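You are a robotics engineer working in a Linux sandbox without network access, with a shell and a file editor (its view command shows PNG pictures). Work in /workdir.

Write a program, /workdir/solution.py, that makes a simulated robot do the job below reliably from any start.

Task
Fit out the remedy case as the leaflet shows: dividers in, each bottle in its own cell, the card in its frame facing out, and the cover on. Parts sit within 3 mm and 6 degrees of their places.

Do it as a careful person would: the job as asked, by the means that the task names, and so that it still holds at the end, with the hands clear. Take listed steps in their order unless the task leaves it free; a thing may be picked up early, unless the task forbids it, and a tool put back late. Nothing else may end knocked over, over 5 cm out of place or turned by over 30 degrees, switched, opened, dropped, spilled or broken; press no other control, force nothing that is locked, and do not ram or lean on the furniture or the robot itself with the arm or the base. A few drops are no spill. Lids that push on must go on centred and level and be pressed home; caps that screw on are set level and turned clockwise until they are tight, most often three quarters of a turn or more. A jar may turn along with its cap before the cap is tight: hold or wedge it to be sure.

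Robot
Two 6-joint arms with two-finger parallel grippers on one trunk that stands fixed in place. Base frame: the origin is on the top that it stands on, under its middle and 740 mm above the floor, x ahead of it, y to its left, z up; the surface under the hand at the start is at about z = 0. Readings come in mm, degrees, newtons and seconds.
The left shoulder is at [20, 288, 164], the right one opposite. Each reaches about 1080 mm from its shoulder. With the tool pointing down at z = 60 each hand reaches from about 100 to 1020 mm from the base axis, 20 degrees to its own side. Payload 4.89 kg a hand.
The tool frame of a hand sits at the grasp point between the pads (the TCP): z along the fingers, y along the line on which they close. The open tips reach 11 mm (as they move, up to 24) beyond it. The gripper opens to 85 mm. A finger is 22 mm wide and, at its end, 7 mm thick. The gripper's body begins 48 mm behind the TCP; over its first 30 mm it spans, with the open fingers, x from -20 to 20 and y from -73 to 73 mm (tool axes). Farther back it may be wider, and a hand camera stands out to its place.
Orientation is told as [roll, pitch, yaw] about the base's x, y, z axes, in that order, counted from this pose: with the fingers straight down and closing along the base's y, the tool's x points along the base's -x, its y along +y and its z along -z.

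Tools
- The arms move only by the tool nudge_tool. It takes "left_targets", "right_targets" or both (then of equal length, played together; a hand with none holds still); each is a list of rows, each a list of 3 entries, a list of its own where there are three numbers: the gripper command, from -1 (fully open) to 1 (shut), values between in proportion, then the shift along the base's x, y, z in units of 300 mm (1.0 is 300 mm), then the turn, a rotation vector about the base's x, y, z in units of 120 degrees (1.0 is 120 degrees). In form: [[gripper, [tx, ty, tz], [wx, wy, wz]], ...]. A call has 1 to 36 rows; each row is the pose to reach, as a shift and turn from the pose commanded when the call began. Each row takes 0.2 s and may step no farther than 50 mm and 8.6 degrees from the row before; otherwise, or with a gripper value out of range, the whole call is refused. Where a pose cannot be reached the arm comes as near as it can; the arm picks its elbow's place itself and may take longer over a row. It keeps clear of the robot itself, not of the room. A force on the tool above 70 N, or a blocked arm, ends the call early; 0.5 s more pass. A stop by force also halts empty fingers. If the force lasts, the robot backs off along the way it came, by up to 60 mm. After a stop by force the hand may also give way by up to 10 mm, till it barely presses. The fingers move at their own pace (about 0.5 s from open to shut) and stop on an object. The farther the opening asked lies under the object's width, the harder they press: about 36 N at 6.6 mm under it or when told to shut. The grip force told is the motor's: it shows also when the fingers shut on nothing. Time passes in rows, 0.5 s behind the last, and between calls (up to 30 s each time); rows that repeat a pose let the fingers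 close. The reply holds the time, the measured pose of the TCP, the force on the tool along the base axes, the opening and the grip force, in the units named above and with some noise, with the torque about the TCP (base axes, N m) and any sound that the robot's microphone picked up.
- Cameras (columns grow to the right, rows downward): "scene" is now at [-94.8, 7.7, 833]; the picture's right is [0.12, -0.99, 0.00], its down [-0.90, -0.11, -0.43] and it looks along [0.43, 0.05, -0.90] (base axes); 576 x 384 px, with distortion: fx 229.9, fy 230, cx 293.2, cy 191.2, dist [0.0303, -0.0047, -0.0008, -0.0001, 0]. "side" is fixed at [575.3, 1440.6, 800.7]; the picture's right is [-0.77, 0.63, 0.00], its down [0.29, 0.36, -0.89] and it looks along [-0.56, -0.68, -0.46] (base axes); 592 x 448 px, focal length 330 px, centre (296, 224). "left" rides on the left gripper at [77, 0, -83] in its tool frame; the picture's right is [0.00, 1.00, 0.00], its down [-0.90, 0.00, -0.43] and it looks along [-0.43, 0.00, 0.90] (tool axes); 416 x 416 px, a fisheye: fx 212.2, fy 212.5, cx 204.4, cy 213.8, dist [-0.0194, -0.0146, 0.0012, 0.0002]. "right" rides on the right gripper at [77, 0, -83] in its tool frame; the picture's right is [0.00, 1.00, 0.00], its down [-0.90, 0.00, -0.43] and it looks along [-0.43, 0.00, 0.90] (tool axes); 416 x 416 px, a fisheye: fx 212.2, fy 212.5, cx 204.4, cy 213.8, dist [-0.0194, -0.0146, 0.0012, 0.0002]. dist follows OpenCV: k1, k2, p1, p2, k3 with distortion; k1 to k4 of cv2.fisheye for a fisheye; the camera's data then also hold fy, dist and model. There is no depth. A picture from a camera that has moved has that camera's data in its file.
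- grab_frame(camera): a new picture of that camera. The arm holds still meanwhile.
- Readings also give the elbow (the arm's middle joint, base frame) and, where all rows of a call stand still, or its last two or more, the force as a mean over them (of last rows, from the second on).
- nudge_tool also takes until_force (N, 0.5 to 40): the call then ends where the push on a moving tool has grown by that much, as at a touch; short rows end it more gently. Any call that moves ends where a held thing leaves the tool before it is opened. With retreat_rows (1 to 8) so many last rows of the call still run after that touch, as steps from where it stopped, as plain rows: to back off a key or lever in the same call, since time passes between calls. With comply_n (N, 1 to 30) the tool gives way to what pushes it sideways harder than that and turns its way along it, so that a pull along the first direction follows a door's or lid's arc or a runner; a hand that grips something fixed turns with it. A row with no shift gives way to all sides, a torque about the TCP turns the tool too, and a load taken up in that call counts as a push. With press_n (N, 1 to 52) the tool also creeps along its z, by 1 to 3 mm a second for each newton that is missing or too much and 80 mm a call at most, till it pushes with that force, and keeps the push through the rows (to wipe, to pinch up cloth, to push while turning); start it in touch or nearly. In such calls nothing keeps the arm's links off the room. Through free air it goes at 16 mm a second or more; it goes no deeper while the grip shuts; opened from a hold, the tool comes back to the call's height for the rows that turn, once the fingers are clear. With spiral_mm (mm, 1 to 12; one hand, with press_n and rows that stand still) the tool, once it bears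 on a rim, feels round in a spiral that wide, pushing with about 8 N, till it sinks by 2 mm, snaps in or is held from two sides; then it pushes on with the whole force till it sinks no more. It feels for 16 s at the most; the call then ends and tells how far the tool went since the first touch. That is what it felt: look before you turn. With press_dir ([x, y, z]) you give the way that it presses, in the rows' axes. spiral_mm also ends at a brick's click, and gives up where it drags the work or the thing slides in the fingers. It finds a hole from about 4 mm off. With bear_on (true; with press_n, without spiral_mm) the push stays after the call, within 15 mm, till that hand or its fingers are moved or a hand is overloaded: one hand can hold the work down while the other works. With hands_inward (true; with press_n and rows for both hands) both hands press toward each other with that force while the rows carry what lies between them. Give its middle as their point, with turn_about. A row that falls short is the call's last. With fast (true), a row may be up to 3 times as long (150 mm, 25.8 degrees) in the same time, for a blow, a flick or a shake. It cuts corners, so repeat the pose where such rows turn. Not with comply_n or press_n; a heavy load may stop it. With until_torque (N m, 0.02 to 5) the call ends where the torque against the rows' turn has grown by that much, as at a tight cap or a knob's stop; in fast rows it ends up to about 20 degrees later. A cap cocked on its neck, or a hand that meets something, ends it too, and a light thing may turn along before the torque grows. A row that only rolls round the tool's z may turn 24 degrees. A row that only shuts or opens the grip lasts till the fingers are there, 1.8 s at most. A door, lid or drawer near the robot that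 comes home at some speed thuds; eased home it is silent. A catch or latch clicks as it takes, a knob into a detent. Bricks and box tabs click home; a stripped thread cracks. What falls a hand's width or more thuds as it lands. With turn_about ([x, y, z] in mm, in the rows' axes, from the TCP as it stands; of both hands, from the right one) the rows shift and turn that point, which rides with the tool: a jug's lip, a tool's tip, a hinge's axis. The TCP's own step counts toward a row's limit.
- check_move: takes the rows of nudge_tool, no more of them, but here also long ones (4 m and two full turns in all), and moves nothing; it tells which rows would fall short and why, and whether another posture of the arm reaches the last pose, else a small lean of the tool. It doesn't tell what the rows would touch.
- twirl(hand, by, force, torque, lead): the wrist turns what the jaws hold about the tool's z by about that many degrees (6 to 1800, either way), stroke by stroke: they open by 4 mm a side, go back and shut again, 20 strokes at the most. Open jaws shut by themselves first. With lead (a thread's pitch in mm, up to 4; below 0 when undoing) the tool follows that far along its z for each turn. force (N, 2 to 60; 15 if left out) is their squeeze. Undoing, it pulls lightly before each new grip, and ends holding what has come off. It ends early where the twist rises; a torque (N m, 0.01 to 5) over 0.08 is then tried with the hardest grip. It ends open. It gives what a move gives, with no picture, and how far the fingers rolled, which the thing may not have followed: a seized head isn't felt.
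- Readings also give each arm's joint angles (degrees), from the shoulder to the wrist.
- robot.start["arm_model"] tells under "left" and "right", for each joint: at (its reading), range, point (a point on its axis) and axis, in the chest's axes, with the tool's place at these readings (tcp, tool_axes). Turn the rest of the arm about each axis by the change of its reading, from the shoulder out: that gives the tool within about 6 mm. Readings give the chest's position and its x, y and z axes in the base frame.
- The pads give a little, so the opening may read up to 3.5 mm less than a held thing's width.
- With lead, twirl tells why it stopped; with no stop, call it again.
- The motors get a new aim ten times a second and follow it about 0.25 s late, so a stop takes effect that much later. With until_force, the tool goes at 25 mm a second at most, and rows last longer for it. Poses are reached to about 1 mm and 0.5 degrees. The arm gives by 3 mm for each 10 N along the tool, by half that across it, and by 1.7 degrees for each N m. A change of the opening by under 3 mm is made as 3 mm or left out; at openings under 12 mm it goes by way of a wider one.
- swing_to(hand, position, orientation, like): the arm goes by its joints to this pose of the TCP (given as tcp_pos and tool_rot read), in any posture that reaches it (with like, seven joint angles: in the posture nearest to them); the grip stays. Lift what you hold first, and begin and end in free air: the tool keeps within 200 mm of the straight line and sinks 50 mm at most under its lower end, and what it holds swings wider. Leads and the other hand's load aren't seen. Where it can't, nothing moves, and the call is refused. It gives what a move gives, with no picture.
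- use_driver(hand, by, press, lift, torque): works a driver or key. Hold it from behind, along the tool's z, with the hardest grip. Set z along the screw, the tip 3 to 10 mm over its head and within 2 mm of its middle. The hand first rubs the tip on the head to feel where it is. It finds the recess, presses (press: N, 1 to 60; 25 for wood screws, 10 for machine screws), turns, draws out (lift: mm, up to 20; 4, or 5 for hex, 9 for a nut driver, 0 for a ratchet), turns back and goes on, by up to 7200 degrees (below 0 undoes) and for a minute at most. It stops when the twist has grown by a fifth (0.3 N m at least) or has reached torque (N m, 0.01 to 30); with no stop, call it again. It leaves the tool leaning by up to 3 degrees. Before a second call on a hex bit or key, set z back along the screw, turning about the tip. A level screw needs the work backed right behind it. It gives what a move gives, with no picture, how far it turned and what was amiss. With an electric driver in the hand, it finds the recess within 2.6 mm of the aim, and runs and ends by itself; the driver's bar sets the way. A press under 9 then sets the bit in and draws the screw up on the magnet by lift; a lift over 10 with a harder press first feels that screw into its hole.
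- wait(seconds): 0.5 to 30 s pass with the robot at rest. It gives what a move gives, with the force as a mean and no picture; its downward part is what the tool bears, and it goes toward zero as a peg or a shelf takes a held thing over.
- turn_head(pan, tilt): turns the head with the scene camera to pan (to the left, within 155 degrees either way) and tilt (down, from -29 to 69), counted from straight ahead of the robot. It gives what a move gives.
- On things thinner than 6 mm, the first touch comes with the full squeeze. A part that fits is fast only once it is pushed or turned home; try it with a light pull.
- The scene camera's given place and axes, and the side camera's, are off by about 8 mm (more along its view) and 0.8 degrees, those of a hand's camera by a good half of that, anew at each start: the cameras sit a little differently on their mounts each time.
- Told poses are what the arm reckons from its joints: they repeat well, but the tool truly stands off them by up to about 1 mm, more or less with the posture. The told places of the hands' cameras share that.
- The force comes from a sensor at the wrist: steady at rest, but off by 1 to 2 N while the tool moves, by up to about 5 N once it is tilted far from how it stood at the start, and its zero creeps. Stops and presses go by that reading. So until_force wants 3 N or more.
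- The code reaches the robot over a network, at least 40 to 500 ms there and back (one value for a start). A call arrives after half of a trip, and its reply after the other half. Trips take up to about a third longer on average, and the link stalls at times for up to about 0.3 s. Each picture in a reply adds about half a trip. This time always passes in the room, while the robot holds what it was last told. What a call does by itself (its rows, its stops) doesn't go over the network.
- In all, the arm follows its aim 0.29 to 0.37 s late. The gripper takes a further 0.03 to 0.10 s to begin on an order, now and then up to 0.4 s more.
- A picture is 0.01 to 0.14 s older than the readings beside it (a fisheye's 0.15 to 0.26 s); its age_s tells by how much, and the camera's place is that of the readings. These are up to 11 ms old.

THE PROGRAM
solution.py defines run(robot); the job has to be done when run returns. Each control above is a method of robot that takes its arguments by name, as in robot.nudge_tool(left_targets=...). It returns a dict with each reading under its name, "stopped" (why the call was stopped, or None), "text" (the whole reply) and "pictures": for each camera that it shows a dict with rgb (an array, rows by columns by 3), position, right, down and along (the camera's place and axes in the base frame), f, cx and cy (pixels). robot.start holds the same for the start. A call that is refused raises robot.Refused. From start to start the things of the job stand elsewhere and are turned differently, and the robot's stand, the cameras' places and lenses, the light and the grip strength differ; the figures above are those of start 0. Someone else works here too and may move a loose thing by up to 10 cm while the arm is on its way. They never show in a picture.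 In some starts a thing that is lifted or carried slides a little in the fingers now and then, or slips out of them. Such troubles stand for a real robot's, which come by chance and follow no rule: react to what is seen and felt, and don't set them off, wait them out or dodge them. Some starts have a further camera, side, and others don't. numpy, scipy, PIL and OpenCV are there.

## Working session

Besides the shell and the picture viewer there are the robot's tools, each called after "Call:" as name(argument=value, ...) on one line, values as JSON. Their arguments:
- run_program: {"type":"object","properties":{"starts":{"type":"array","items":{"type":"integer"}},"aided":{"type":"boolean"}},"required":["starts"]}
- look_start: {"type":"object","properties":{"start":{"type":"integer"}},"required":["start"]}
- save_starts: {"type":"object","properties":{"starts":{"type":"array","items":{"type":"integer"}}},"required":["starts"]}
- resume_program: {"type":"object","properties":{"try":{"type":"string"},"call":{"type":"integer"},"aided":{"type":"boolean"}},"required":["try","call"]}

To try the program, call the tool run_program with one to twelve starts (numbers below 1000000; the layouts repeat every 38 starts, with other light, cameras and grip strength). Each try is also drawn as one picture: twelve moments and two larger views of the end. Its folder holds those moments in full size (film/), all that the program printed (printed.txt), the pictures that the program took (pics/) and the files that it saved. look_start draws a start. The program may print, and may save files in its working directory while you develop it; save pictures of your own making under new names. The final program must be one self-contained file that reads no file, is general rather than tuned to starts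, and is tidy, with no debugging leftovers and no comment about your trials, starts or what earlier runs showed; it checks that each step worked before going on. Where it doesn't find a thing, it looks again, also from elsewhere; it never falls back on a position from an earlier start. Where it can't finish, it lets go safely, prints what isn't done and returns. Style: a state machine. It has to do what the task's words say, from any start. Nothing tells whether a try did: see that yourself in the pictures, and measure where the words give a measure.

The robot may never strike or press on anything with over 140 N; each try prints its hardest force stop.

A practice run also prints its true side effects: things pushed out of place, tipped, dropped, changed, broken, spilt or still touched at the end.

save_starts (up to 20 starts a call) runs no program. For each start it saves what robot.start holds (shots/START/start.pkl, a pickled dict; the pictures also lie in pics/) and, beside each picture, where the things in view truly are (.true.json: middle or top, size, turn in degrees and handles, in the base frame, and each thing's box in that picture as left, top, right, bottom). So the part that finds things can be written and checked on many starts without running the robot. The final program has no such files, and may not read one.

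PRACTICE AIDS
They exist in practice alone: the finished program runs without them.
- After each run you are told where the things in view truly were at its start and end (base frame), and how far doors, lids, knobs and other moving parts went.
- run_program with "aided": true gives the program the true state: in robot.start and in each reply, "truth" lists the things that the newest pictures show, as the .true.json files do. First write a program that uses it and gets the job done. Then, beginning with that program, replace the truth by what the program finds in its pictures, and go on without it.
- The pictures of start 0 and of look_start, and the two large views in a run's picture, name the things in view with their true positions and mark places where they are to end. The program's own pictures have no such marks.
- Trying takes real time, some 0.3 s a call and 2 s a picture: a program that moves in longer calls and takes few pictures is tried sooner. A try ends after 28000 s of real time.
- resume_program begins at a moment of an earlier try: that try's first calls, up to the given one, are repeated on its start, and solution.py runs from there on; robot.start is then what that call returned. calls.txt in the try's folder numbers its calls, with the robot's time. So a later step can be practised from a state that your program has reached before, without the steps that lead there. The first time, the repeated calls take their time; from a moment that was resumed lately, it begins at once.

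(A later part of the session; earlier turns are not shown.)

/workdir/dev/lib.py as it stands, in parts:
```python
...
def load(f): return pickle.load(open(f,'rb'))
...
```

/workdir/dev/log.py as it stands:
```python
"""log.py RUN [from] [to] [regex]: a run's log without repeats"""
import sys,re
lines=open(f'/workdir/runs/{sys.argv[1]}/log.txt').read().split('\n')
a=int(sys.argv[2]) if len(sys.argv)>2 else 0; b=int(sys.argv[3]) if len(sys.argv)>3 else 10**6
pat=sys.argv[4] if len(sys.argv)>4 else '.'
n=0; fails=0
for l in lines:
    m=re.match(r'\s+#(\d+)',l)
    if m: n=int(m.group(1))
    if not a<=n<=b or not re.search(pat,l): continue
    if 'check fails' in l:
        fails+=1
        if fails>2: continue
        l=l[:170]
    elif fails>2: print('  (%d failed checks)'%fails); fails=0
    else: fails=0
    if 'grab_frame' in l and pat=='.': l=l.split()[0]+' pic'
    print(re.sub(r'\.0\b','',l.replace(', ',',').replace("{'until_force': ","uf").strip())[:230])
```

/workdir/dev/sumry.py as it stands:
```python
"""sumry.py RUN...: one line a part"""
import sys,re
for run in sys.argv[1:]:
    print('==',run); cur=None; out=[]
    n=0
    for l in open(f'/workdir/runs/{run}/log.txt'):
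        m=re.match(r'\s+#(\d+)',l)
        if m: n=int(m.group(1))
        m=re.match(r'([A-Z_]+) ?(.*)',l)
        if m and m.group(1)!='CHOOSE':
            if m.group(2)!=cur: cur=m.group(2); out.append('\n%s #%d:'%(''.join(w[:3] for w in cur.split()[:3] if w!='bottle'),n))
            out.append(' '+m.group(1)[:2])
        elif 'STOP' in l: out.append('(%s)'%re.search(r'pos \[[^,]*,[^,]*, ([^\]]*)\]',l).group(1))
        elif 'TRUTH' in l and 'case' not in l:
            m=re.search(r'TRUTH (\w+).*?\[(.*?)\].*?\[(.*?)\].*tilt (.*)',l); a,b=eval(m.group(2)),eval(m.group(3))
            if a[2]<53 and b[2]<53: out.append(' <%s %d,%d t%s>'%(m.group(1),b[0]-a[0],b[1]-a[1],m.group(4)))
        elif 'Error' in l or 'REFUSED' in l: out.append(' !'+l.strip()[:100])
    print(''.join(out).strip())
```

Call:
run_program(starts=[23,20,16,24,2,3,1,14], aided=true)

```text
start 23: the program ran to its end; ended at 1207 s after 602 calls; force stops 0; side effects: none; picture: runs/029_start23/film.png
truly, at the start (base frame, mm): walnut remedy case middle [292.0, 163.0, 24.0], turned 93.0 degrees; long divider middle [323.0, 382.0, 22.0], turned -121.0 degrees; long divider middle [354.0, 364.0, 22.0], turned -121.0 degrees; short divider middle [231.0, 437.0, 22.0], turned -121.0 degrees; short divider middle [261.0, 419.0, 22.0], turned -121.0 degrees; short divider middle [292.0, 401.0, 22.0], turned -121.0 degrees; yarrow dropper bottle middle [173.0, -100.0, 52.0], turned 169.0 degrees; arnica dropper bottle middle [443.0, -60.0, 52.0], turned -163.0 degrees; valerian dropper bottle middle [253.0, -126.0, 52.0], turned -176.0 degrees; nettle dropper bottle middle [512.0, -15.0, 52.0], turned -121.0 degrees; sage spray bottle middle [161.0, -18.0, 47.0],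 turned -73.0 degrees; chamomile spray bottle middle [390.0, 14.0, 47.0], turned 116.0 degrees; hawthorn spray bottle middle [374.0, -90.0, 47.0], turned -120.0 degrees; juniper spray bottle middle [62.0, -133.0, 47.0], turned 64.0 degrees; skullcap pill bottle middle [343.0, -180.0, 35.0], turned 89.0 degrees; fennel pill bottle middle [162.0, 185.0, 35.0], turned -8.0 degrees
truly, at the end (base frame, mm): walnut remedy case middle [282.0, 163.0, 24.0], turned 91.0 degrees; long divider middle [301.0, 164.0, 24.0], turned -89.0 degrees; long divider middle [257.0, 163.0, 24.0], turned 91.0 degrees; short divider middle [279.0, 120.0, 24.0], turned -179.0 degrees; short divider middle [278.0, 207.0, 24.0], turned -179.0 degrees; short divider middle [279.0, 163.0, 24.0], turned -179.0 degrees; yarrow dropper bottle middle [236.0, 97.0, 60.0], turned -175.0 degrees; arnica dropper bottle middle [234.0, 141.0, 60.0], turned -132.0 degrees; nettle dropper bottle middle [233.0, 228.0, 60.0], turned -90.0 degrees; sage spray bottle middle [279.0, 97.0, 55.0], turned -132.0 degrees; chamomile spray bottle middle [279.0, 140.0, 55.0], turned 116.0 degrees; hawthorn spray bottle middle [278.0, 185.0, 55.0], turned -14.0 degrees; ginger pill bottle middle [322.0, 186.0, 43.0], turned -37.0 degrees; first aid card middle [357.0, 164.0, 35.0], turned 91.0 degrees; walnut case cover middle [279.0, 164.0, 92.0], turned -89.0 degrees
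The case is fitted out.
calls 602 real 1823 cpu 118 tries 1112111111111111131

start 20: the program ran to its end; ended at 1094 s after 524 calls; force stops 0; side effects: none; picture: runs/029_start20/film.png
truly, at the start (base frame, mm): walnut remedy case middle [160.0, 140.0, 24.0], turned -16.0 degrees; long divider middle [361.0, 388.0, 22.0], turned -109.0 degrees; long divider middle [395.0, 377.0, 22.0], turned -109.0 degrees; short divider middle [259.0, 422.0, 22.0], turned -109.0 degrees; short divider middle [293.0, 411.0, 22.0], turned -109.0 degrees; short divider middle [327.0, 400.0, 22.0], turned -109.0 degrees; yarrow dropper bottle middle [462.0, -80.0, 52.0], turned 158.0 degrees; arnica dropper bottle middle [499.0, -242.0, 52.0], turned 114.0 degrees; valerian dropper bottle middle [542.0, -21.0, 52.0], turned 73.0 degrees; nettle dropper bottle middle [417.0, -139.0, 52.0], turned -19.0 degrees; sage spray bottle middle [501.0, -157.0, 47.0], turned -43.0 degrees; chamomile spray bottle middle [384.0, 239.0, 47.0], turned -129.0 degrees; hawthorn spray bottle middle [198.0, -30.0, 47.0], turned -158.0 degrees; juniper spray bottle middle [385.0, 145.0, 47.0], turned -9.0 degrees; skullcap pill bottle middle [112.0, -63.0, 35.0], turned -42.0 degrees; fennel pill bottle middle [224.0, -219.0, 35.0], turned -22.0 degrees
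truly, at the end (base frame, mm): walnut remedy case middle [155.0, 144.0, 24.0], turned -16.0 degrees; long divider middle [150.0, 126.0, 24.0], turned 164.0 degrees; long divider middle [162.0, 169.0, 24.0], turned 164.0 degrees; short divider middle [114.0, 159.0, 24.0], turned -106.0 degrees; short divider middle [199.0, 136.0, 24.0], turned 74.0 degrees; short divider middle [157.0, 148.0, 24.0], turned 74.0 degrees; yarrow dropper bottle middle [105.0, 207.0, 60.0], turned -157.0 degrees; arnica dropper bottle middle [147.0, 195.0, 60.0], turned 128.0 degrees; valerian dropper bottle middle [190.0, 184.0, 60.0], turned 58.0 degrees; nettle dropper bottle middle [233.0, 173.0, 60.0], turned -19.0 degrees; sage spray bottle middle [94.0, 165.0, 55.0], turned 20.0 degrees; chamomile spray bottle middle [135.0, 154.0, 55.0], turned -129.0 degrees; juniper spray bottle middle [219.0, 130.0, 55.0], turned -10.0 degrees; skullcap pill bottle middle [82.0, 123.0, 43.0], turned -57.0 degrees; ginger pill bottle middle [165.0, 99.0, 43.0], turned 98.0 degrees; cayenne pill bottle middle [209.0, 87.0, 43.0], turned -55.0 degrees
The case is fitted out.
calls 524 real 1676 cpu 110 tries 1311111111111111111

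start 16: the program ran to its end; ended at 1044 s after 460 calls; force stops 0; side effects: none; picture: runs/029_start16/film.png
truly, at the start (base frame, mm): walnut remedy case middle [191.0, 73.0, 24.0], turned 160.0 degrees; long divider middle [445.0, 299.0, 22.0], turned -90.0 degrees; long divider middle [481.0, 299.0, 22.0], turned -90.0 degrees; short divider middle [337.0, 298.0, 22.0], turned -90.0 degrees; short divider middle [373.0, 298.0, 22.0], turned -90.0 degrees; short divider middle [409.0, 299.0, 22.0], turned -90.0 degrees; yarrow dropper bottle middle [351.0, -130.0, 52.0], turned 58.0 degrees; arnica dropper bottle middle [444.0, -117.0, 52.0], turned -56.0 degrees; valerian dropper bottle middle [80.0, -150.0, 52.0], turned -71.0 degrees; nettle dropper bottle middle [253.0, -120.0, 52.0], turned -174.0 degrees; sage spray bottle middle [325.0, -336.0, 47.0], turned 0.0 degrees; chamomile spray bottle middle [509.0, -130.0, 47.0], turned 12.0 degrees; hawthorn spray bottle middle [323.0, -241.0, 47.0], turned 38.0 degrees; juniper spray bottle middle [354.0, 23.0, 47.0], turned -6.0 degrees; skullcap pill bottle middle [480.0, -223.0, 35.0], turned 41.0 degrees; fennel pill bottle middle [379.0, -329.0, 35.0], turned -176.0 degrees
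truly, at the end (base frame, mm): walnut remedy case middle [187.0, 73.0, 24.0], turned 160.0 degrees; long divider middle [193.0, 90.0, 24.0], turned 160.0 degrees; long divider middle [178.0, 48.0, 24.0], turned 160.0 degrees; short divider middle [227.0, 54.0, 24.0], turned -110.0 degrees; short divider middle [144.0, 85.0, 24.0], turned -110.0 degrees; short divider middle [186.0, 69.0, 24.0], turned 70.0 degrees; yarrow dropper bottle middle [233.0, 5.0, 60.0], turned 54.0 degrees; arnica dropper bottle middle [191.0, 21.0, 60.0], turned -61.0 degrees; valerian dropper bottle middle [150.0, 35.0, 60.0], turned -45.0 degrees; nettle dropper bottle middle [109.0, 50.0, 60.0], turned -119.0 degrees; sage spray bottle middle [248.0, 47.0, 55.0], turned 70.0 degrees; hawthorn spray bottle middle [165.0, 76.0, 55.0], turned 138.0 degrees; juniper spray bottle middle [124.0, 92.0, 55.0], turned -116.0 degrees; skullcap pill bottle middle [263.0, 87.0, 43.0], turned 81.0 degrees; fennel pill bottle middle [222.0, 104.0, 43.0], turned 119.0 degrees; ginger pill bottle middle [180.0, 118.0, 43.0], turned 54.0 degrees
The case is fitted out.
calls 460 real 1573 cpu 100 tries 1111111111111111111

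start 24: the program ran to its end; ended at 1005 s after 462 calls; force stops 0; side effects: none; picture: runs/029_start24/film.png
truly, at the start (base frame, mm): walnut remedy case middle [300.0, -99.0, 24.0], turned -89.0 degrees; long divider middle [470.0, 202.0, 22.0], turned -65.0 degrees; long divider middle [503.0, 218.0, 22.0], turned -65.0 degrees; short divider middle [373.0, 156.0, 22.0], turned -65.0 degrees; short divider middle [405.0, 171.0, 22.0], turned -65.0 degrees; short divider middle [438.0, 187.0, 22.0], turned -65.0 degrees; yarrow dropper bottle middle [485.0, -267.0, 52.0], turned -168.0 degrees; arnica dropper bottle middle [206.0, 132.0, 52.0], turned -105.0 degrees; valerian dropper bottle middle [443.0, -361.0, 52.0], turned -78.0 degrees; nettle dropper bottle middle [278.0, -349.0, 52.0], turned 16.0 degrees; sage spray bottle middle [163.0, -50.0, 47.0], turned 166.0 degrees; chamomile spray bottle middle [423.0, -267.0, 47.0], turned -32.0 degrees; hawthorn spray bottle middle [110.0, -114.0, 47.0], turned 20.0 degrees; juniper spray bottle middle [362.0, -301.0, 47.0], turned -23.0 degrees; skullcap pill bottle middle [81.0, -197.0, 35.0], turned 59.0 degrees; fennel pill bottle middle [589.0, -315.0, 35.0], turned 147.0 degrees
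truly, at the end (base frame, mm): walnut remedy case middle [307.0, -102.0, 24.0], turned -89.0 degrees; yarrow dropper bottle middle [353.0, -36.0, 60.0], turned -136.0 degrees; valerian dropper bottle middle [355.0, -124.0, 60.0], turned -2.0 degrees; nettle dropper bottle middle [356.0, -167.0, 60.0], turned 93.0 degrees; chamomile spray bottle middle [311.0, -81.0, 55.0], turned 14.0 degrees; juniper spray bottle middle [313.0, -168.0, 55.0], turned 23.0 degrees; fennel pill bottle middle [266.0, -82.0, 43.0], turned -167.0 degrees; ginger pill bottle middle [267.0, -126.0, 43.0], turned 149.0 degrees; first aid card middle [233.0, -104.0, 35.0], turned -88.0 degrees; walnut case cover middle [311.0, -103.0, 92.0], turned -89.0 degrees
The case is fitted out.
calls 462 real 1496 cpu 94 tries 1111111111111111111

start 2: the program ran to its end; ended at 1220 s after 578 calls; force stops 0; side effects: none; picture: runs/029_start2/film.png
truly, at the start (base frame, mm): walnut remedy case middle [310.0, 159.0, 24.0], turned -87.0 degrees; long divider middle [317.0, 377.0, 22.0], turned -75.0 degrees; long divider middle [352.0, 386.0, 22.0], turned -75.0 degrees; short divider middle [213.0, 349.0, 22.0], turned -75.0 degrees; short divider middle [248.0, 359.0, 22.0], turned -75.0 degrees; short divider middle [282.0, 368.0, 22.0], turned -75.0 degrees; yarrow dropper bottle middle [121.0, -242.0, 52.0], turned -17.0 degrees; arnica dropper bottle middle [332.0, 4.0, 52.0], turned -177.0 degrees; valerian dropper bottle middle [407.0, -227.0, 52.0], turned -176.0 degrees; nettle dropper bottle middle [477.0, -197.0, 52.0], turned -34.0 degrees; sage spray bottle middle [366.0, -67.0, 47.0], turned -168.0 degrees; chamomile spray bottle middle [295.0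, -123.0, 47.0], turned 154.0 degrees; hawthorn spray bottle middle [226.0, -22.0, 47.0], turned -7.0 degrees; juniper spray bottle middle [223.0, -133.0, 47.0], turned 120.0 degrees; skullcap pill bottle middle [139.0, -137.0, 35.0], turned -17.0 degrees; fennel pill bottle middle [165.0, 203.0, 35.0], turned -173.0 degrees
truly, at the end (base frame, mm): walnut remedy case middle [315.0, 156.0, 24.0], turned -89.0 degrees; long divider middle [297.0, 156.0, 24.0], turned 91.0 degrees; long divider middle [341.0, 157.0, 24.0], turned -89.0 degrees; short divider middle [318.0, 200.0, 24.0], turned 1.0 degrees; short divider middle [320.0, 112.0, 24.0], turned 1.0 degrees; short divider middle [319.0, 156.0, 24.0], turned 1.0 degrees; yarrow dropper bottle middle [360.0, 223.0, 60.0], turned -15.0 degrees; arnica dropper bottle middle [362.0, 178.0, 60.0], turned -161.0 degrees; valerian dropper bottle middle [362.0, 135.0, 60.0], turned -130.0 degrees; nettle dropper bottle middle [363.0, 91.0, 60.0], turned 12.0 degrees; sage spray bottle middle [318.0, 222.0, 55.0], turned 164.0 degrees; chamomile spray bottle middle [318.0, 179.0, 55.0], turned 81.0 degrees; hawthorn spray bottle middle [319.0, 134.0, 55.0], turned -5.0 degrees; juniper spray bottle middle [319.0, 91.0, 55.0], turned 137.0 degrees; skullcap pill bottle middle [273.0, 221.0, 43.0], turned -64.0 degrees; fennel pill bottle middle [273.0, 177.0, 43.0], turned 158.0 degrees
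The case is fitted out.
calls 578 real 1815 cpu 133 tries 1111111111111111113

start 3: the program ran to its end; ended at 1223 s after 640 calls; force stops 0; side effects: none; picture: runs/029_start3/film.png
truly, at the start (base frame, mm): walnut remedy case middle [191.0, 196.0, 24.0], turned -179.0 degrees; long divider middle [356.0, 410.0, 22.0], turned -93.0 degrees; long divider middle [392.0, 408.0, 22.0], turned -93.0 degrees; short divider middle [248.0, 416.0, 22.0], turned -93.0 degrees; short divider middle [284.0, 414.0, 22.0], turned -93.0 degrees; short divider middle [320.0, 412.0, 22.0], turned -93.0 degrees; yarrow dropper bottle middle [390.0, 43.0, 52.0], turned -15.0 degrees; arnica dropper bottle middle [322.0, -242.0, 52.0], turned -112.0 degrees; valerian dropper bottle middle [96.0, -134.0, 52.0], turned 21.0 degrees; nettle dropper bottle middle [462.0, -143.0, 52.0], turned 25.0 degrees; sage spray bottle middle [125.0, 44.0, 47.0], turned -117.0 degrees; chamomile spray bottle middle [314.0, 64.0, 47.0], turned 103.0 degrees; hawthorn spray bottle middle [328.0, -146.0, 47.0], turned -6.0 degrees; juniper spray bottle middle [477.0, 4.0, 47.0], turned -45.0 degrees; skullcap pill bottle middle [460.0, -76.0, 35.0], turned 125.0 degrees; fennel pill bottle middle [323.0, -40.0, 35.0], turned -127.0 degrees
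truly, at the end (base frame, mm): walnut remedy case middle [191.0, 199.0, 24.0], turned -179.0 degrees; long divider middle [191.0, 218.0, 24.0], turned -179.0 degrees; long divider middle [191.0, 174.0, 24.0], turned -179.0 degrees; short divider middle [235.0, 196.0, 24.0], turned -89.0 degrees; short divider middle [147.0, 195.0, 24.0], turned 91.0 degrees; short divider middle [191.0, 195.0, 24.0], turned 91.0 degrees; yarrow dropper bottle middle [258.0, 152.0, 60.0], turned 14.0 degrees; arnica dropper bottle middle [213.0, 152.0, 60.0], turned -96.0 degrees; valerian dropper bottle middle [170.0, 150.0, 60.0], turned -9.0 degrees; nettle dropper bottle middle [127.0, 150.0, 60.0], turned 41.0 degrees; sage spray bottle middle [258.0, 196.0, 55.0], turned -116.0 degrees; chamomile spray bottle middle [214.0, 196.0, 55.0], turned 104.0 degrees; hawthorn spray bottle middle [169.0, 194.0, 55.0], turned 10.0 degrees; juniper spray bottle middle [127.0, 194.0, 55.0], turned 61.0 degrees; skullcap pill bottle middle [257.0, 240.0, 43.0], turned 156.0 degrees; fennel pill bottle middle [212.0, 240.0, 43.0], turned 144.0 degrees
The case is fitted out.
calls 640 real 1747 cpu 131 tries 1117131111111111111

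start 1: the program ran to its end; ended at 1013 s after 500 calls; force stops 0; side effects: none; picture: runs/029_start1/film.png
truly, at the start (base frame, mm): walnut remedy case middle [262.0, 201.0, 24.0], turned -90.0 degrees; long divider middle [375.0, 415.0, 22.0], turned -104.0 degrees; long divider middle [410.0, 406.0, 22.0], turned -104.0 degrees; short divider middle [270.0, 441.0, 22.0], turned -104.0 degrees; short divider middle [305.0, 432.0, 22.0], turned -104.0 degrees; short divider middle [340.0, 424.0, 22.0], turned -104.0 degrees; yarrow dropper bottle middle [241.0, 51.0, 52.0], turned 78.0 degrees; arnica dropper bottle middle [80.0, 145.0, 52.0], turned 28.0 degrees; valerian dropper bottle middle [368.0, -35.0, 52.0], turned -110.0 degrees; nettle dropper bottle middle [303.0, -154.0, 52.0], turned 2.0 degrees; sage spray bottle middle [128.0, 23.0, 47.0], turned -147.0 degrees; chamomile spray bottle middle [86.0, -119.0, 47.0], turned -13.0 degrees; hawthorn spray bottle middle [96.0, -40.0, 47.0], turned 51.0 degrees; juniper spray bottle middle [247.0, -45.0, 47.0], turned 115.0 degrees; skullcap pill bottle middle [140.0, 263.0, 35.0], turned -158.0 degrees; fennel pill bottle middle [24.0, 227.0, 35.0], turned 62.0 degrees
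truly, at the end (base frame, mm): walnut remedy case middle [255.0, 200.0, 24.0], turned -90.0 degrees; long divider middle [237.0, 200.0, 24.0], turned 90.0 degrees; long divider middle [281.0, 200.0, 24.0], turned -90.0 degrees; short divider middle [259.0, 244.0, 24.0], turned -180.0 degrees; short divider middle [260.0, 156.0, 24.0], turned -180.0 degrees; short divider middle [259.0, 200.0, 24.0], turned -180.0 degrees; yarrow dropper bottle middle [302.0, 265.0, 60.0], turned 78.0 degrees; arnica dropper bottle middle [303.0, 222.0, 60.0], turned 13.0 degrees; valerian dropper bottle middle [304.0, 178.0, 60.0], turned -80.0 degrees; nettle dropper bottle middle [303.0, 134.0, 60.0], turned 32.0 degrees; sage spray bottle middle [259.0, 266.0, 55.0], turned 168.0 degrees; chamomile spray bottle middle [258.0, 222.0, 55.0], turned -29.0 degrees; hawthorn spray bottle middle [260.0, 178.0, 55.0], turned 66.0 degrees; juniper spray bottle middle [260.0, 134.0, 55.0], turned 115.0 degrees; skullcap pill bottle middle [215.0, 266.0, 43.0], turned 127.0 degrees; fennel pill bottle middle [214.0, 222.0, 43.0], turned 32.0 degrees
The case is fitted out.
calls 500 real 1558 cpu 105 tries 1111111111121111211

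start 14: the program ran to its end; ended at 921 s after 464 calls; force stops 0; side effects: none; picture: runs/029_start14/film.png
truly, at the start (base frame, mm): walnut remedy case middle [221.0, 179.0, 24.0], turned -16.0 degrees; long divider middle [325.0, 422.0, 22.0], turned -68.0 degrees; long divider middle [358.0, 436.0, 22.0], turned -68.0 degrees; short divider middle [225.0, 381.0, 22.0], turned -68.0 degrees; short divider middle [258.0, 395.0, 22.0], turned -68.0 degrees; short divider middle [291.0, 409.0, 22.0], turned -68.0 degrees; yarrow dropper bottle middle [408.0, -93.0, 52.0], turned -75.0 degrees; arnica dropper bottle middle [417.0, -2.0, 52.0], turned -108.0 degrees; valerian dropper bottle middle [253.0, -1.0, 52.0], turned 169.0 degrees; nettle dropper bottle middle [362.0, -155.0, 52.0], turned 101.0 degrees; sage spray bottle middle [593.0, -131.0, 47.0], turned 7.0 degrees; chamomile spray bottle middle [408.0, -232.0, 47.0], turned 21.0 degrees; hawthorn spray bottle middle [56.0, -120.0, 47.0], turned 79.0 degrees; juniper spray bottle middle [547.0, 1.0, 47.0], turned -2.0 degrees; skullcap pill bottle middle [463.0, -117.0, 35.0], turned -87.0 degrees; fennel pill bottle middle [527.0, -115.0, 35.0], turned 78.0 degrees
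truly, at the end (base frame, mm): walnut remedy case middle [220.0, 181.0, 24.0], turned -16.0 degrees; long divider middle [214.0, 164.0, 24.0], turned 164.0 degrees; long divider middle [227.0, 206.0, 24.0], turned 164.0 degrees; short divider middle [178.0, 197.0, 24.0], turned -107.0 degrees; short divider middle [263.0, 173.0, 24.0], turned 74.0 degrees; short divider middle [221.0, 185.0, 24.0], turned 74.0 degrees; yarrow dropper bottle middle [170.0, 245.0, 60.0], turned -46.0 degrees; arnica dropper bottle middle [212.0, 233.0, 60.0], turned -140.0 degrees; valerian dropper bottle middle [255.0, 221.0, 60.0], turned 138.0 degrees; nettle dropper bottle middle [296.0, 208.0, 60.0], turned 99.0 degrees; sage spray bottle middle [158.0, 203.0, 55.0], turned 51.0 degrees; chamomile spray bottle middle [199.0, 190.0, 55.0], turned 35.0 degrees; hawthorn spray bottle middle [242.0, 179.0, 55.0], turned 48.0 degrees; juniper spray bottle middle [283.0, 166.0, 55.0], turned -3.0 degrees; skullcap pill bottle middle [144.0, 160.0, 43.0], turned -43.0 degrees; fennel pill bottle middle [186.0, 148.0, 43.0], turned 92.0 degrees
The case is fitted out.
calls 464 real 1437 cpu 101 tries 1111111111111111113
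```

```bash
cd /workdir && python3 dev/sumry.py $(ls runs | grep ^029) | grep -Ev '^[a-z0-9]+ #[0-9]+: AP GR CA IN(\([0-9.]+\))+ RE CH$|#0: SU$'; python3 dev/errs.py 029 | tail -30; python3 dev/events.py 029
```

```text
== 029_start1
car #382: IN
car #422: IN AP GR CA IN(90.8)(85.4)(86.8) RE CH
cov #472: AP GR CA IN(154.0)(146.3) RE CH FI
== 029_start14
car #382: IN AP GR CA IN(90.3) RE CH
cov #423: AP GR AP AP GR CA IN(153.8)(145.8) RE CH FI
== 029_start16
car #387: IN AP GR CA IN(88.8) RE CH
cov #432: AP GR CA IN(154.5)(146.4) RE CH FI
== 029_start2
car #440: IN AP GR CA IN(91.0) RE CH
cov #483: AP GR CA IN <skullcap 0,2 t0> <fennel -1,2 t0>(146.2)(146.5)(146.4)(146.3) SE(106.5) SE AP GR CA IN(154.1)(146.6) RE CH FI
== 029_start20
londiv2 #81: AP GR CA(122.3) RE SE AP GR CA IN(84.3)(44.2) RE CH
car #445: IN AP GR CA IN(90.3) RE CH
cov #490: AP GR CA IN(154.6)(146.4) RE CH FI
== 029_start23
shodiv2 #132: AP GR CA IN(80.1)(45.4)(45.3)(45.2) CA IN(85.6)(45.3) RE CH
car #414: IN AP SE AP MA SE AP GR CA IN(91.7) RE CH
cov #574: AP GR CA IN(154.5)(146.5) RE CH FI
== 029_start24
car #393: IN AP GR CA IN(89.0) RE CH
cov #434: AP GR CA IN(155.1)(147.2) RE CH FI
== 029_start3
shodiv2 #131: AP GR CA(108.1) RE SE AP GR CA(104.2) RE SE AP GR CA(101.1) RE SE AP GR CA IN(84.4)(44.5) RE CH
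reddro #310: AP GR CA(178.6) RE SE AP GR CA IN(93.2) RE CH
car #558: IN AP GR CA IN(91.7)(87.7)(87.7)(87.8)(87.6)(87.7)(87.5)(87.5) RE CH
cov #612: AP GR CA IN(154.8)(146.7) RE CH FI
1 1.4 0.1 1.0 0.2 0.1 1.0 1.0 0.9 0.2 1.0
2 1.4 1.2 1.5 1.6 0.6 1.0 0.5 1.8 0.4 1.5
3 0.2 1.0 0.7 1.2 0.9 1.1 0.6 1.9 0.7 0.7
14 0.5 0.3 0.5 1.0 0.4 1.4 0.4 1.6 1.7 1.9
16 0.6 0.8 0.2 0.3 0.2 0.9 0.6 0.8 1.6 1.1
20 1.2 1.2 1.2 1.7 1.6 0.4 0.3 0.9 1.2 0.4
23 1.2 0.8 0.8 0.2 0.1 1.1 0.4 1.0 0.4 0.8
24 1.2 0.9 1.4 0.8 0.2 1.2 1.9 0.3 0.9 1.0
1 moved red spray bottle [162. 216.] #388; moved red pill bottle [-148.   96.] #388
2 slid short divider 1 2.9 #120
3 slid short divider 1 3.0 #128
14 moved cover [-23.  57.] #436
16 
20 slid long divider 1 2.8 #78; slid short divider 3 3.2 #238
23 moved rack [38. 10.] #533
24 
```

View /workdir/runs/029_start23/film.png

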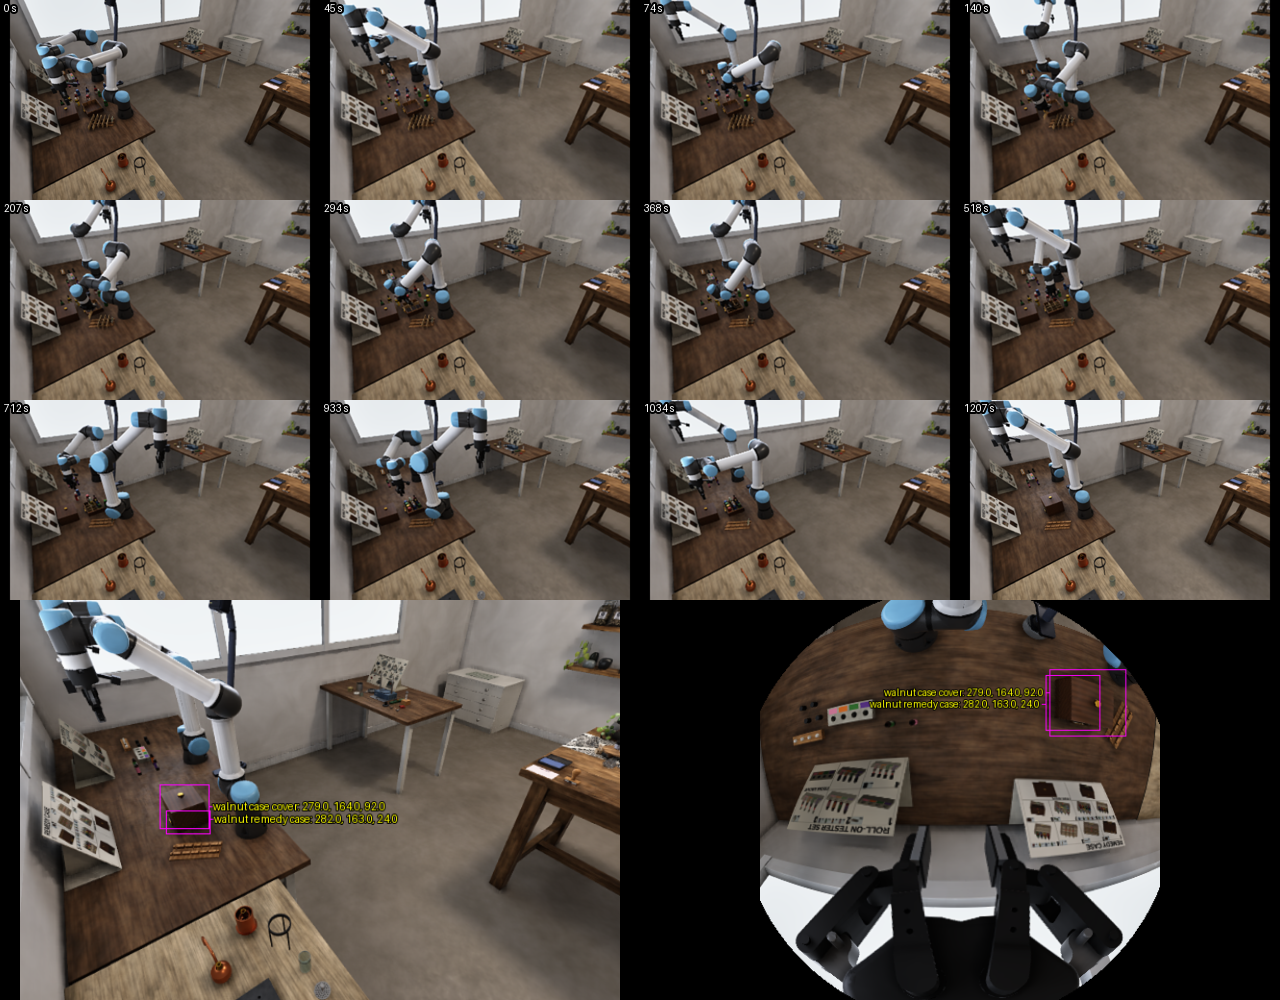

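```bash
cd /workdir && cat dev/lib.py | head -120; ls shots | head -50; ls start0/pics
```

```text
import glob,pickle,sys,time,json,os
import numpy as np
np.set_printoptions(precision=2,suppress=True,linewidth=200)
_src=''.join(open(f).read() for f in sorted(glob.glob('/workdir/src/[a-y]_*.py')))
open('/tmp/whole.py','w').write(_src); sys.path.insert(0,'/tmp')
from whole import *
from PIL import Image
def load(f): return pickle.load(open(f,'rb'))
def save(im,f): Image.fromarray(np.ascontiguousarray(np.clip(im,0,255).astype(np.uint8))).save(f)
def tile(ims,cols):
    ims=[i if i.ndim==3 else np.dstack([i]*3) for i in ims]
    h=max(i.shape[0] for i in ims); w=max(i.shape[1] for i in ims)
    M=np.zeros((h*((len(ims)+cols-1)//cols),w*cols,3),np.uint8)
    for j,i in enumerate(ims): M[(j//cols)*h:(j//cols)*h+i.shape[0],(j%cols)*w:(j%cols)*w+i.shape[1]]=np.clip(i,0,255)
    return M
def campose(d):
    c=np.eye(4); u,_,vt=np.linalg.svd(np.array([d['right'],d['down'],d['along']],float).T); c[:3,:3]=u@vt; c[:3,3]=d['position']; return c
def dataview(s,n,mount=None):
    m=load(f'/workdir/runs/008_start{s}/meta.pkl'); d=load(f'/workdir/runs/008_start{s}/{n}.pkl')
    h,(p,R),o=m['reads'][n]; tool=np.eye(4); tool[:3,:3]=R@np.diag([-1.,1,-1]); tool[:3,3]=p
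    bias=np.mean([np.array(load(f'/workdir/runs/008_start{s}/{k}.pkl')['position'])-r[1][0]-r[1][1]@[77,0,-82.6] for k,r in m['reads'].items() if r[0]==h],0)
    c=shifted(campose(d),-bias)
    return View(d,c if mount is None else c@mount,[(finger_screen(o),tool)],np.mean([np.median(load(f'/workdir/runs/008_start{s}/{n[0]}_s{i}.pkl')['rgb'][40:220,90:326].reshape(-1,3),0) for i in (0,1)],0))
def truth(s): return load(f'/workdir/runs/008_start{s}/meta.pkl')['truth']
def truecase(s):
    t=truth(s)[0]; return frame(*t['centre'][:2],0,t['yaw'])@frame(0,4)
def xyy(T): return np.array([T[0,3],T[1,3],yaw_of(T)])
def six(T): return np.r_[T[:3,3],Rotation.from_matrix(T[:3,:3]).as_rotvec(degrees=True)]
def overlay(v,solid,pose,k=4,size=None,pad=14):
    pts,found,n,st=match_edges(v,solid,pose,2)
    im=cv2.resize(v.rgb,None,fx=k,fy=k,interpolation=cv2.INTER_CUBIC); im=np.clip(im*(200/np.percentile(im,99)),0,255).astype(np.uint8)
    px=v.project(apply(pose,pts))
    for p,q,s in zip(px,found,st):
        ok=s>0.03 and norm(p-q)<1
        cv2.circle(im,tuple(np.round((p+0.5)*k-0.5).astype(int)),1,(0,255,255) if ok else (255,0,255),-1)
    c=v.project(pose[None,:3,3]) if not len(px) else px
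    a=np.maximum((c.min(0)-pad)*k,0).astype(int); b=((c.max(0)+pad)*k).astype(int)
    return np.rot90(im[a[1]:b[1],a[0]:b[0]],2)
STARTS=[1,3,5,14,16,20,22,23,24,35]
import whole
class Run:
    """a recorded dev run"""
    def __init__(s,name):
        s.dir=f'/workdir/runs/{name}'; s.rec,s.states=load(s.dir+'/rec.pkl')
    def state(s,n): return pickle.loads([x for x in s.states if x[0]<n][-1][2])
    def after(s,n): return pickle.loads([x for x in s.states if x[0]>=n][0][2])
    def rgb(s,n): return cv2.imread(s.dir+'/p%04d.png'%n)[...,::-1]
    def job(s,n,after=False):
        """the job as at the state in which call n was made, with the arms' readings of then"""
        class R: start=s.rec[0][2]; Refused=Exception
        job=Job(R()); st=s.after(n) if after else s.state(n)
        for p,d in zip(job.scene.parts,st['parts']): vars(p).update({k:v for k,v in d.items() if k in ('pose','fitted','tries','in_rack','origin')})
        vars(job.scene).update(st['scene'])
        for a,d in zip(job.arms,st['arms']): vars(a).update(d)
        job.arm=job.arms[st['arm']]; job.part=job.scene.parts[st['part']] if st['part'] is not None else None
        vars(job).update(st['job'])
        last=[r for r in s.rec[:n+1] if r[2] and 'left_tcp_pos' in r[2]][-1][2]
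        for a in job.arms: a.read(last); a.aim=a.pose
        return job
    def view(s,n,job=None):
        job=job or s.job(n); cam=s.rec[n][1]['camera']; arm=job.arms[cam=='right']
        if arm.table_colour is None:
            st=s.after(n)['arms'][cam=='right']; arm.table_colour,arm.mount,arm.camera_offsets=st['table_colour'],st['mount'],st['camera_offsets']
        pic=dict(s.rec[n][2]['pictures'][cam],rgb=s.rgb(n))
        class R:
            def grab_frame(self,camera): return {'pictures':{cam:pic}}
        arm.robot=R(); return arm.look()
    def truth(s,n): return [r for r in s.rec[:n+1] if r[2] and 'truth' in r[2]][-1][2]['truth']
def big(rgb,k=2): return np.rot90(cv2.resize(np.ascontiguousarray(rgb),None,fx=k,fy=k,interpolation=cv2.INTER_CUBIC),2)
def joined(first,second,n):
    """a resumed run with the calls of the run that it came from"""
    a,b=Run(first),Run(second); b.rec=a.rec[:n+1]+b.rec[1:]; return b
0
1
10
11
12
13
14
15
16
17
18
19
2
20
21
22
23
24
25
26
27
28
29
3
30
31
32
33
34
35
36
37
4
5
6
7
8
9
000_left.json
000_left.png
000_right.json
000_right.png
000_scene.json
000_scene.png
000_side.json
000_side.png
```

```bash
cd /workdir && python3 dev/log.py 029_start2 483 560 | cut -c1-200 | head -110
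```

```text
#483 pic
fit see_case q 0.69 n 321 at [318.8,156.8,0,0,0,-86.8] moved [-0.3,-0.6,0,0,0,0.2]
CHOOSE
APPROACH cover
#485 973s r rows 11  pos [491.8,154,160.1] rot [0,0,32.8] F [-0.2,-0.3,0] T [0.01,-0.02,0.01] w 0
#486 975s r rows 3  pos [491.7,154.1,160.2] rot [0,-0.1,32.8] F [0,0.1,0] T [-0.03,0.01,0.01] w 49.7
#487 pic
fit find_cover q 0.52 n 185 at [491.6,154.2,0,0,0,93.3] moved [0.3,-0.6,0,0,0,3.3]
fit find_cover q 0.51 n 185 at [491.6,154.2,0,0,0,93.3] moved [0.3,-0.6,0,0,0,0.3]
fit find_cover q 0.54 n 186 at [491.6,154.2,0,0,0,93.3] moved [0.2,-0.6,0,0,0,-2.7]
GRASP cover
#488 978s r rows 2  pos [491.9,154,135.9] rot [0,0,33.3] F [-0.3,0,0] T [-0.01,-0.03,0.02] w 49.7
#489 980s r rows 7 uf6} pos [491.6,154,106.1] rot [0,-0.1,33.3] F [0.3,-0.3,0.2] T [0.02,0.06,0] w 49.7
#490 982s r rows 3  pos [491.1,154.5,106.6] rot [0,-0.1,33.3] F [-0.2,0,1] T [-0.07,0.08,0.03] w 25.6
#491 pic
fit see_hold q 0.41 n 162 at [491.1,154.2,-0,-0.1,-0,93.7] moved [-0.4,0.2,-0,0,0,0.4]
CARRY cover
#492 986s r rows 10  pos [491.4,154.2,236.6] rot [0,0,33.3] F [-0.1,0,-3] T [-0.02,-0.02,-0.02] w 25.6
#494 988s r rows 6  pos [419.5,222.2,236.6] rot [0,0,32.8] F [0.2,-0.5,-3] T [0.06,0.04,0] w 25.6
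#495 pic
fit see_case q 0.64 n 347 at [319.4,156.3,0,0,0,-86.8] moved [0.6,0.6,0,0,0,0]
INSERT cover
#496 991s r rows 4  pos [319.3,157.2,232] rot [0,0,32.8] F [0.3,-0.1,-3] T [0.01,0.06,-0.02] w 25.6
#497 995s r rows 14 uf5} pos [319.4,157.2,168.5] rot [0,0,32.8] F [0,0.1,-2.3] T [-0.03,0,0.01] w 25.6
#498 1000s r rows 19 uf18} pos [319.1,156.4,149.1] rot [0.2,-0.1,35.1] F [-4.7,-5.2,13.8] T [-0.06,0.04,-0.02] w 25.6
#499 pic
held chamomile spra [11.9,18.8,-94.2] tilt 0
fit see_hold q 0.22 n 162 at [318,155.9,48,0,0,96.2] moved [-0.4,0.9,0,0,0,0.8]
fit see_hold q 0.21 n 161 at [317.5,155.6,48,0,0,95.3] moved [-0.6,1.4,0,0,0,-0.2]
#500 1002s r rows 3  pos [314.5,160.4,152.8] rot [-2.6,-1.2,33.3] F [4,-8.2,1.6] T [0.05,0.2,0.22] w 25.6
TRUTH valerian dropper bottle [364,136,60] yaw -128 -> [362,136,60] yaw -129 tilt 0
TRUTH nettle dropper bottle [366,92,60] yaw 14 -> [364,93,60] yaw 13 tilt 0
TRUTH juniper spray bottle [322,91,55] yaw 139 -> [320,92,55] yaw 138 tilt 0
TRUTH skullcap pill bottle [271,219,43] yaw -62 -> [271,221,43] yaw -63 tilt 0
TRUTH fennel pill bottle [273,175,43] yaw 160 -> [272,177,43] yaw 159 tilt 0
#501 1010s r rows 36 uf15} pos [317.3,157.3,148.2] rot [-0.3,-0.4,33.4] F [-4.3,2.3,9.9] T [-0.07,0.12,0.31] w 25.6
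#502 1014s r rows 18 uf20} pos [317.8,157.1,146.2] rot [0,-0.6,33] F [-0.7,1.5,-0.5] T [0.06,0.19,0.08] w 25.2 STOP stopped in row 13 (right hand): the force on the tool changed by as much as was aske
#503 1016s r rows 3  pos [327.8,149.6,157.6] rot [2.4,1.4,32.6] F [0,-0.1,-2.9] T [0,0,0] w 25.6
#504 1024s r rows 36 uf15} pos [318.3,157.4,147] rot [0.7,0.4,33.2] F [-3.3,-3.1,3] T [0.05,0.02,0.27] w 25.2
#505 1027s r rows 9 uf15} pos [318.1,157.7,146.6] rot [0.4,0.1,33] F [-3.2,-3.9,5.3] T [0.09,0.11,0] w 25.2
#506 1030s r rows 16 uf20} pos [318.1,157.8,146.5] rot [0.3,0,33] F [0.2,-0.3,-1.7] T [0.08,-0.11,0.04] w 25.2 STOP stopped in row 11 (right hand): the force on the tool changed by as much as was aske
#507 1031s r rows 3  pos [313,161.9,158] rot [-2.6,-1.2,32.6] F [0,-0.3,-3.2] T [0.04,0.08,0.02] w 25.2
#508 1040s r rows 36 uf15} pos [318.8,156.5,146.9] rot [-0.2,-0.5,33.2] F [-6.8,7.3,4.2] T [-0.05,0.07,0.2] w 25.2
#509 1042s r rows 9 uf15} pos [319.5,156.6,146.7] rot [0.2,-0.5,32.9] F [-4.3,5.3,5.8] T [0.01,0.13,0.22] w 25.2
#510 1046s r rows 16 uf20} pos [319.5,156.8,146.4] rot [0.1,-0.6,32.8] F [-1.9,4,-2.2] T [0.09,-0.01,0.2] w 25.2 STOP stopped in row 11 (right hand): the force on the tool changed by as much as was as
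#511 1047s r rows 3  pos [328.7,148.9,157.6] rot [3,1.6,32.7] F [-0.2,-0.3,-3.2] T [0.01,-0.02,0] w 25.2
#512 1056s r rows 36 uf15} pos [318.5,157.7,146.6] rot [0.8,0,33.2] F [4.1,-3.2,1.8] T [-0.01,-0.04,0.28] w 25.2
#513 1058s r rows 9 uf15} pos [318.4,157.7,146.5] rot [0.2,-0.3,33.1] F [0.2,-2.4,4.3] T [-0.09,0.04,0.02] w 25.2
#514 1061s r rows 16 uf20} pos [318.4,157.8,146.3] rot [0.2,-0.4,33.1] F [0.7,-1,-1.7] T [0.06,-0.05,0.04] w 25.2 STOP stopped in row 11 (right hand): the force on the tool changed by as much as was a
SET_ASIDE cover
#515 1064s r rows 10  pos [317.9,157.3,270.8] rot [0.2,-0.3,33] F [0.1,0,-3.2] T [-0.01,0.01,0] w 25.2
#517 1068s r rows 8  pos [491.5,153.6,271] rot [0.2,0.1,32.7] F [0,-0.3,-3.1] T [0.03,-0.02,0] w 25.2
#518 1069s r rows 2  pos [491.4,153.7,271.1] rot [0.2,0.1,32.7] F [0,0.1,-3] T [-0.04,0,0] w 25.2
#519 1077s r rows 36 uf4} pos [492.1,154.1,106.5] rot [0.2,0.1,32.7] F [0,-0.3,-2.1] T [0.03,-0.05,-0.02] w 25.2 STOP stopped in row 36 (right hand): the force on the tool changed by as much as was as
#520 1079s r rows 3  pos [492.1,154.1,106.5] rot [0.2,0.1,32.7] F [0.1,0,0] T [-0.01,0.02,0] w 44.8
#521 1081s r rows 4  pos [491.7,154.1,159.9] rot [0.2,0,32.7] F [0.5,0,-0.4] T [-0.03,0.06,-0.01] w 44.8
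SEARCH cover
#523 1086s r rows 19  pos [449.6,-285.1,600] rot [0.3,0,0.3] F [-0.2,-0.1,-0.4] T [-0.01,-0.02,-0.01] w 44.8
#525 1095s l rows 36  pos [382.2,465.5,385.2] rot [0,8.3,33.6] F [-0.2,-1.2,1.1] T [0.17,-0.03,0.01] w 16.7
#526 1098s l rows 9  pos [330,279.9,329.9] rot [0,10.2,-0.1] F [0.9,-0.8,0.1] T [0.11,0.15,0.01] w 16.7
#527 pic
#529 1101s l rows 7  pos [470.1,279.4,299.8] rot [0.1,0.4,-0.2] F [-1.2,-1.2,0.1] T [0.15,-0.15,0.03] w 16.7
#530 pic
#532 1105s l rows 9  pos [469.8,60.4,299.9] rot [0,0.2,-0.1] F [0,-1.3,0.8] T [0.18,0.04,0.05] w 16.7
#533 pic
#535 1109s l rows 7  pos [330.3,60,329.9] rot [-0.2,10.2,-0.1] F [0.5,-1,-0.3] T [0.13,0.11,0] w 16.7
#536 pic
#538 1113s l rows 13  pos [450.3,285.9,599.2] rot [-0.1,0,0] F [0.5,-1.2,-0.3] T [0.16,0.08,0.05] w 16.7
#540 1117s r rows 11  pos [330.2,-330.2,329.9] rot [0.2,9.8,0.1] F [-0.2,-0.6,0.3] T [0.08,-0.01,-0.02] w 44.8
#541 pic
#543 1120s r rows 7  pos [470.1,-329.5,300.6] rot [-0.1,0.2,0.1] F [-0.3,0,-0.2] T [-0.03,-0.03,0] w 44.8
#544 pic
#546 1124s r rows 8  pos [469.5,-129.8,300] rot [0.1,0,0.1] F [0.3,0,-0.1] T [0.01,0.02,0.02] w 44.8
#547 pic
#549 1127s r rows 7  pos [330.4,-130.2,329.9] rot [-0.1,10,0] F [0.1,-0.4,-0.5] T [0.07,0.04,0] w 44.8
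#550 pic
fit see_case q 0.56 n 3826 at [317.9,156.2,0,0,0,-89.1] moved [0,-1.4,0,0,0,-2.3]
fit see_case q 0.56 n 3818 at [317.9,156.1,0,0,0,-89.1] moved [0,0,0,0,0,-0]
fit see_case q 0.43 n 4204 at [296.3,133.7,0,0,0,0.9] moved [-1.4,1.2,0,0,0,0.9]
fit see_case q 0.56 n 3806 at [317.9,156.1,0,0,0,-89.1] moved [1.4,0.2,0,0,0,-2.1]
fit see_case q 0.18 n 2507 at [569.9,-527.4,0,0,0,-89.9] moved [-0.1,-0.3,0,0,0,0.1]
fit find_cover q 0.51 n 2227 at [490.8,154.5,0,0,0,90.3] moved [2.9,0,0,0,0,3.3]
fit find_cover q 0.51 n 2221 at [490.8,154.5,0,0,0,90.3] moved [2.9,-0.3,0,0,0,-2.7]
fit find_cover q 0.51 n 2226 at [490.8,154.5,0,0,0,90.3] moved [2.9,-0.1,0,0,0,0.3]
fit find_cover q 0.21 n 1760 at [302.1,114.8,45,0,0,0.7] moved [-2.8,-0.6,0,0,0,-2.3]
fit find_cover q 0.22 n 1745 at [302.5,114.8,45,0,0,-179.9] moved [2.3,1,0,0,0,3.1]
fit find_cover q 0.22 n 1727 at [302.4,114.8,45,0,0,0.3] moved [-2.4,-0.9,0,0,0,0.3]
cpu 26.4
CHOOSE
APPROACH cover
#552 1158s r rows 13  pos [491.2,154.5,160.3] rot [0,0,30.2] F [-0.2,-0.2,0.2] T [0.01,-0.05,-0.01] w 44.8
#553 1160s r rows 3  pos [490.9,154.4,160.1] rot [0,0,30.2] F [0,-0.2,0.1] T [-0.01,-0.01,-0.01] w 48.8
#554 pic
fit find_cover q 0.47 n 186 at [491.1,153.3,0,0,0,90.8] moved [0.4,-0.5,0,0,0,3.8]
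fit find_cover q 0.48 n 187 at [491.3,153.1,0,0,0,90.8] moved [0.2,-0.7,0,0,0,0.8]
fit find_cover q 0.47 n 186 at [491.4,153,0,0,0,90.8] moved [0.1,-0.8,0,0,0,-2.2]
fit find_cover q 0.14 n 129 at [368.1,152.2,45,0,0,14.6] moved [-0.4,3.4,0,0,0,-0.4]
fit find_cover q 0.16 n 130 at [370,149.3,45,0,0,12] moved [0.6,0.2,0,0,0,-0]
fit find_cover q 0.17 n 131 at [368.4,151.8,45,0,0,15.8] moved [-0.1,2.9,0,0,0,-2.2]
GRASP cover
#555 1163s r rows 2  pos [490.9,152.4,136.1] rot [0,0,30.7] F [-0.2,-0.1,0] T [0.01,-0.02,0.01] w 48.8
#556 1165s r rows 7 uf6} pos [491.2,152.8,106.1] rot [0,0,30.7] F [0,-0.3,0.4] T [0.01,0,-0.01] w 48.8
#557 1167s r rows 3  pos [491.2,152.9,106.3] rot [0.1,0,30.7] F [0.2,-1.3,0.3] T [0.03,-0.04,-0.02] w 25.6
#558 pic
fit see_hold q 0.40 n 161 at [490.4,152.8,0,0,-0.1,90.9] moved [-0.2,0.7,-0,0,0,0.2]
CARRY cover
#559 1171s r rows 10  pos [491.6,153.1,236] rot [0.1,0,30.7] F [0.4,0.1,-2.9] T [-0.02,0.06,-0.01] w 25.6
```

```bash
cd /workdir && ls shots/5 shots/5/pics; python3 -c "
import json
d=json.load(open('shots/5/pics/000_scene.true.json'))
print(json.dumps(d)[:1800])
"; ls v | tail -40; python3 - <<'E'
import pickle
print(pickle.load(open('/workdir/dev/surveys.pkl','rb')))
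E
```

```text
shots/5:
pics
start.pkl

shots/5/pics:
000_left.json
000_left.png
000_left.true.json
000_right.json
000_right.png
000_right.true.json
000_scene.json
000_scene.png
000_scene.true.json
000_side.json
000_side.png
000_side.true.json
{"time_s": 0.0, "things": [{"name": "walnut remedy case", "centre": [230.0, 67.0, 24.0], "size": [192.0, 156.0, 48.0], "yaw": 76.0, "tilt": 0, "foot_top_z": [0.0, 48.0], "box": [153, 179, 185, 211]}, {"name": "long divider", "centre": [475.0, 261.0, 22.0], "size": [179.0, 4.0, 32.0], "yaw": -110.0, "tilt": 0, "foot_top_z": [6.0, 38.0], "box": [124, 217, 132, 247]}, {"name": "long divider", "centre": [509.0, 249.0, 22.0], "size": [179.0, 4.0, 32.0], "yaw": -110.0, "tilt": 0, "foot_top_z": [6.0, 38.0], "box": [116, 218, 124, 248]}, {"name": "short divider", "centre": [374.0, 298.0, 22.0], "size": [135.0, 4.0, 32.0], "yaw": -110.0, "tilt": 0, "foot_top_z": [6.0, 38.0], "box": [149, 218, 154, 242]}, {"name": "short divider", "centre": [408.0, 286.0, 22.0], "size": [135.0, 4.0, 32.0], "yaw": -110.0, "tilt": 0, "foot_top_z": [6.0, 38.0], "box": [141, 218, 146, 242]}, {"name": "short divider", "centre": [442.0, 273.0, 22.0], "size": [135.0, 4.0, 32.0], "yaw": -110.0, "tilt": 0, "foot_top_z": [6.0, 38.0], "box": [133, 219, 139, 243]}, {"name": "yarrow dropper bottle", "centre": [486.0, -151.0, 52.0], "size": [34.0, 34.0, 103.0], "yaw": 78.0, "tilt": 0, "foot_top_z": [0.0, 103.0], "box": [105, 173, 114, 189]}, {"name": "arnica dropper bottle", "centre": [119.0, -88.0, 52.0], "size": [34.0, 34.0, 103.0], "yaw": -101.0, "tilt": 0, "foot_top_z": [0.0, 103.0], "box": [177, 161, 185, 178]}, {"name": "valerian dropper bottle", "centre": [245.0, -221.0, 52.0], "size": [34.0, 34.0, 103.0], "yaw": -56.0, "tilt": 0, "foot_top_z": [0.0, 103.0], "box":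 [148, 155, 155, 172]}, {"name": "nettle dropper bottle", "centre": [239.0, -110.0, 52.0], "size": [34.0, 34.0, 103.0], "yaw": 104.0, "tilt": 0, "foot_top_z": [0.0, 103.0], "box": [154, 165, 163, 182]}, {"name": "sage spray bottle", "centre": 
a.png
arm.png
b.png
card.png
card1.png
card2.png
card3.png
cards.png
ff.png
m0.png
m12.png
m18.png
m24.png
m30.png
m36.png
m6.png
mask.png
rk.png
s31.png
s34.png
wall.png
{5: ('023_start5', 49), 34: ('023_start34', 49), 33: ('023_start33', 49), 31: ('023_start31', 49), 21: ('023_start21', 49), 2: ('023_start2', 49), 14: ('023_start14', 49), 1: ('023_start1', 49), 8: ('021_start8', 49), 37: ('021_start37', 49), 36: ('021_start36', 49), 35: ('021_start35', 49), 30: ('021_start30', 49), 3: ('021_start3', 57), 19: ('021_start19', 49), 18: ('021_start18', 49), 32: ('020_start32', 49), 29: ('020_start29', 49), 28: ('020_start28', 49), 27: ('020_start27', 49), 26: ('020_start26', 49), 25: ('020_start25', 49), 17: ('020_start17', 49), 15: ('020_start15', 49), 9: ('019_start9', 49), 7: ('019_start7', 49), 6: ('019_start6', 49), 4: ('019_start4', 49), 13: ('019_start13', 49), 12: ('019_start12', 49), 11: ('019_start11', 49), 10: ('019_start10', 49), 0: ('019_start0', 49), 22: ('013_start22', 49), 16: ('026_start16', 60), 20: ('026_start20', 60), 23: ('026_start23', 60), 24: ('026_start24', 60)}
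```

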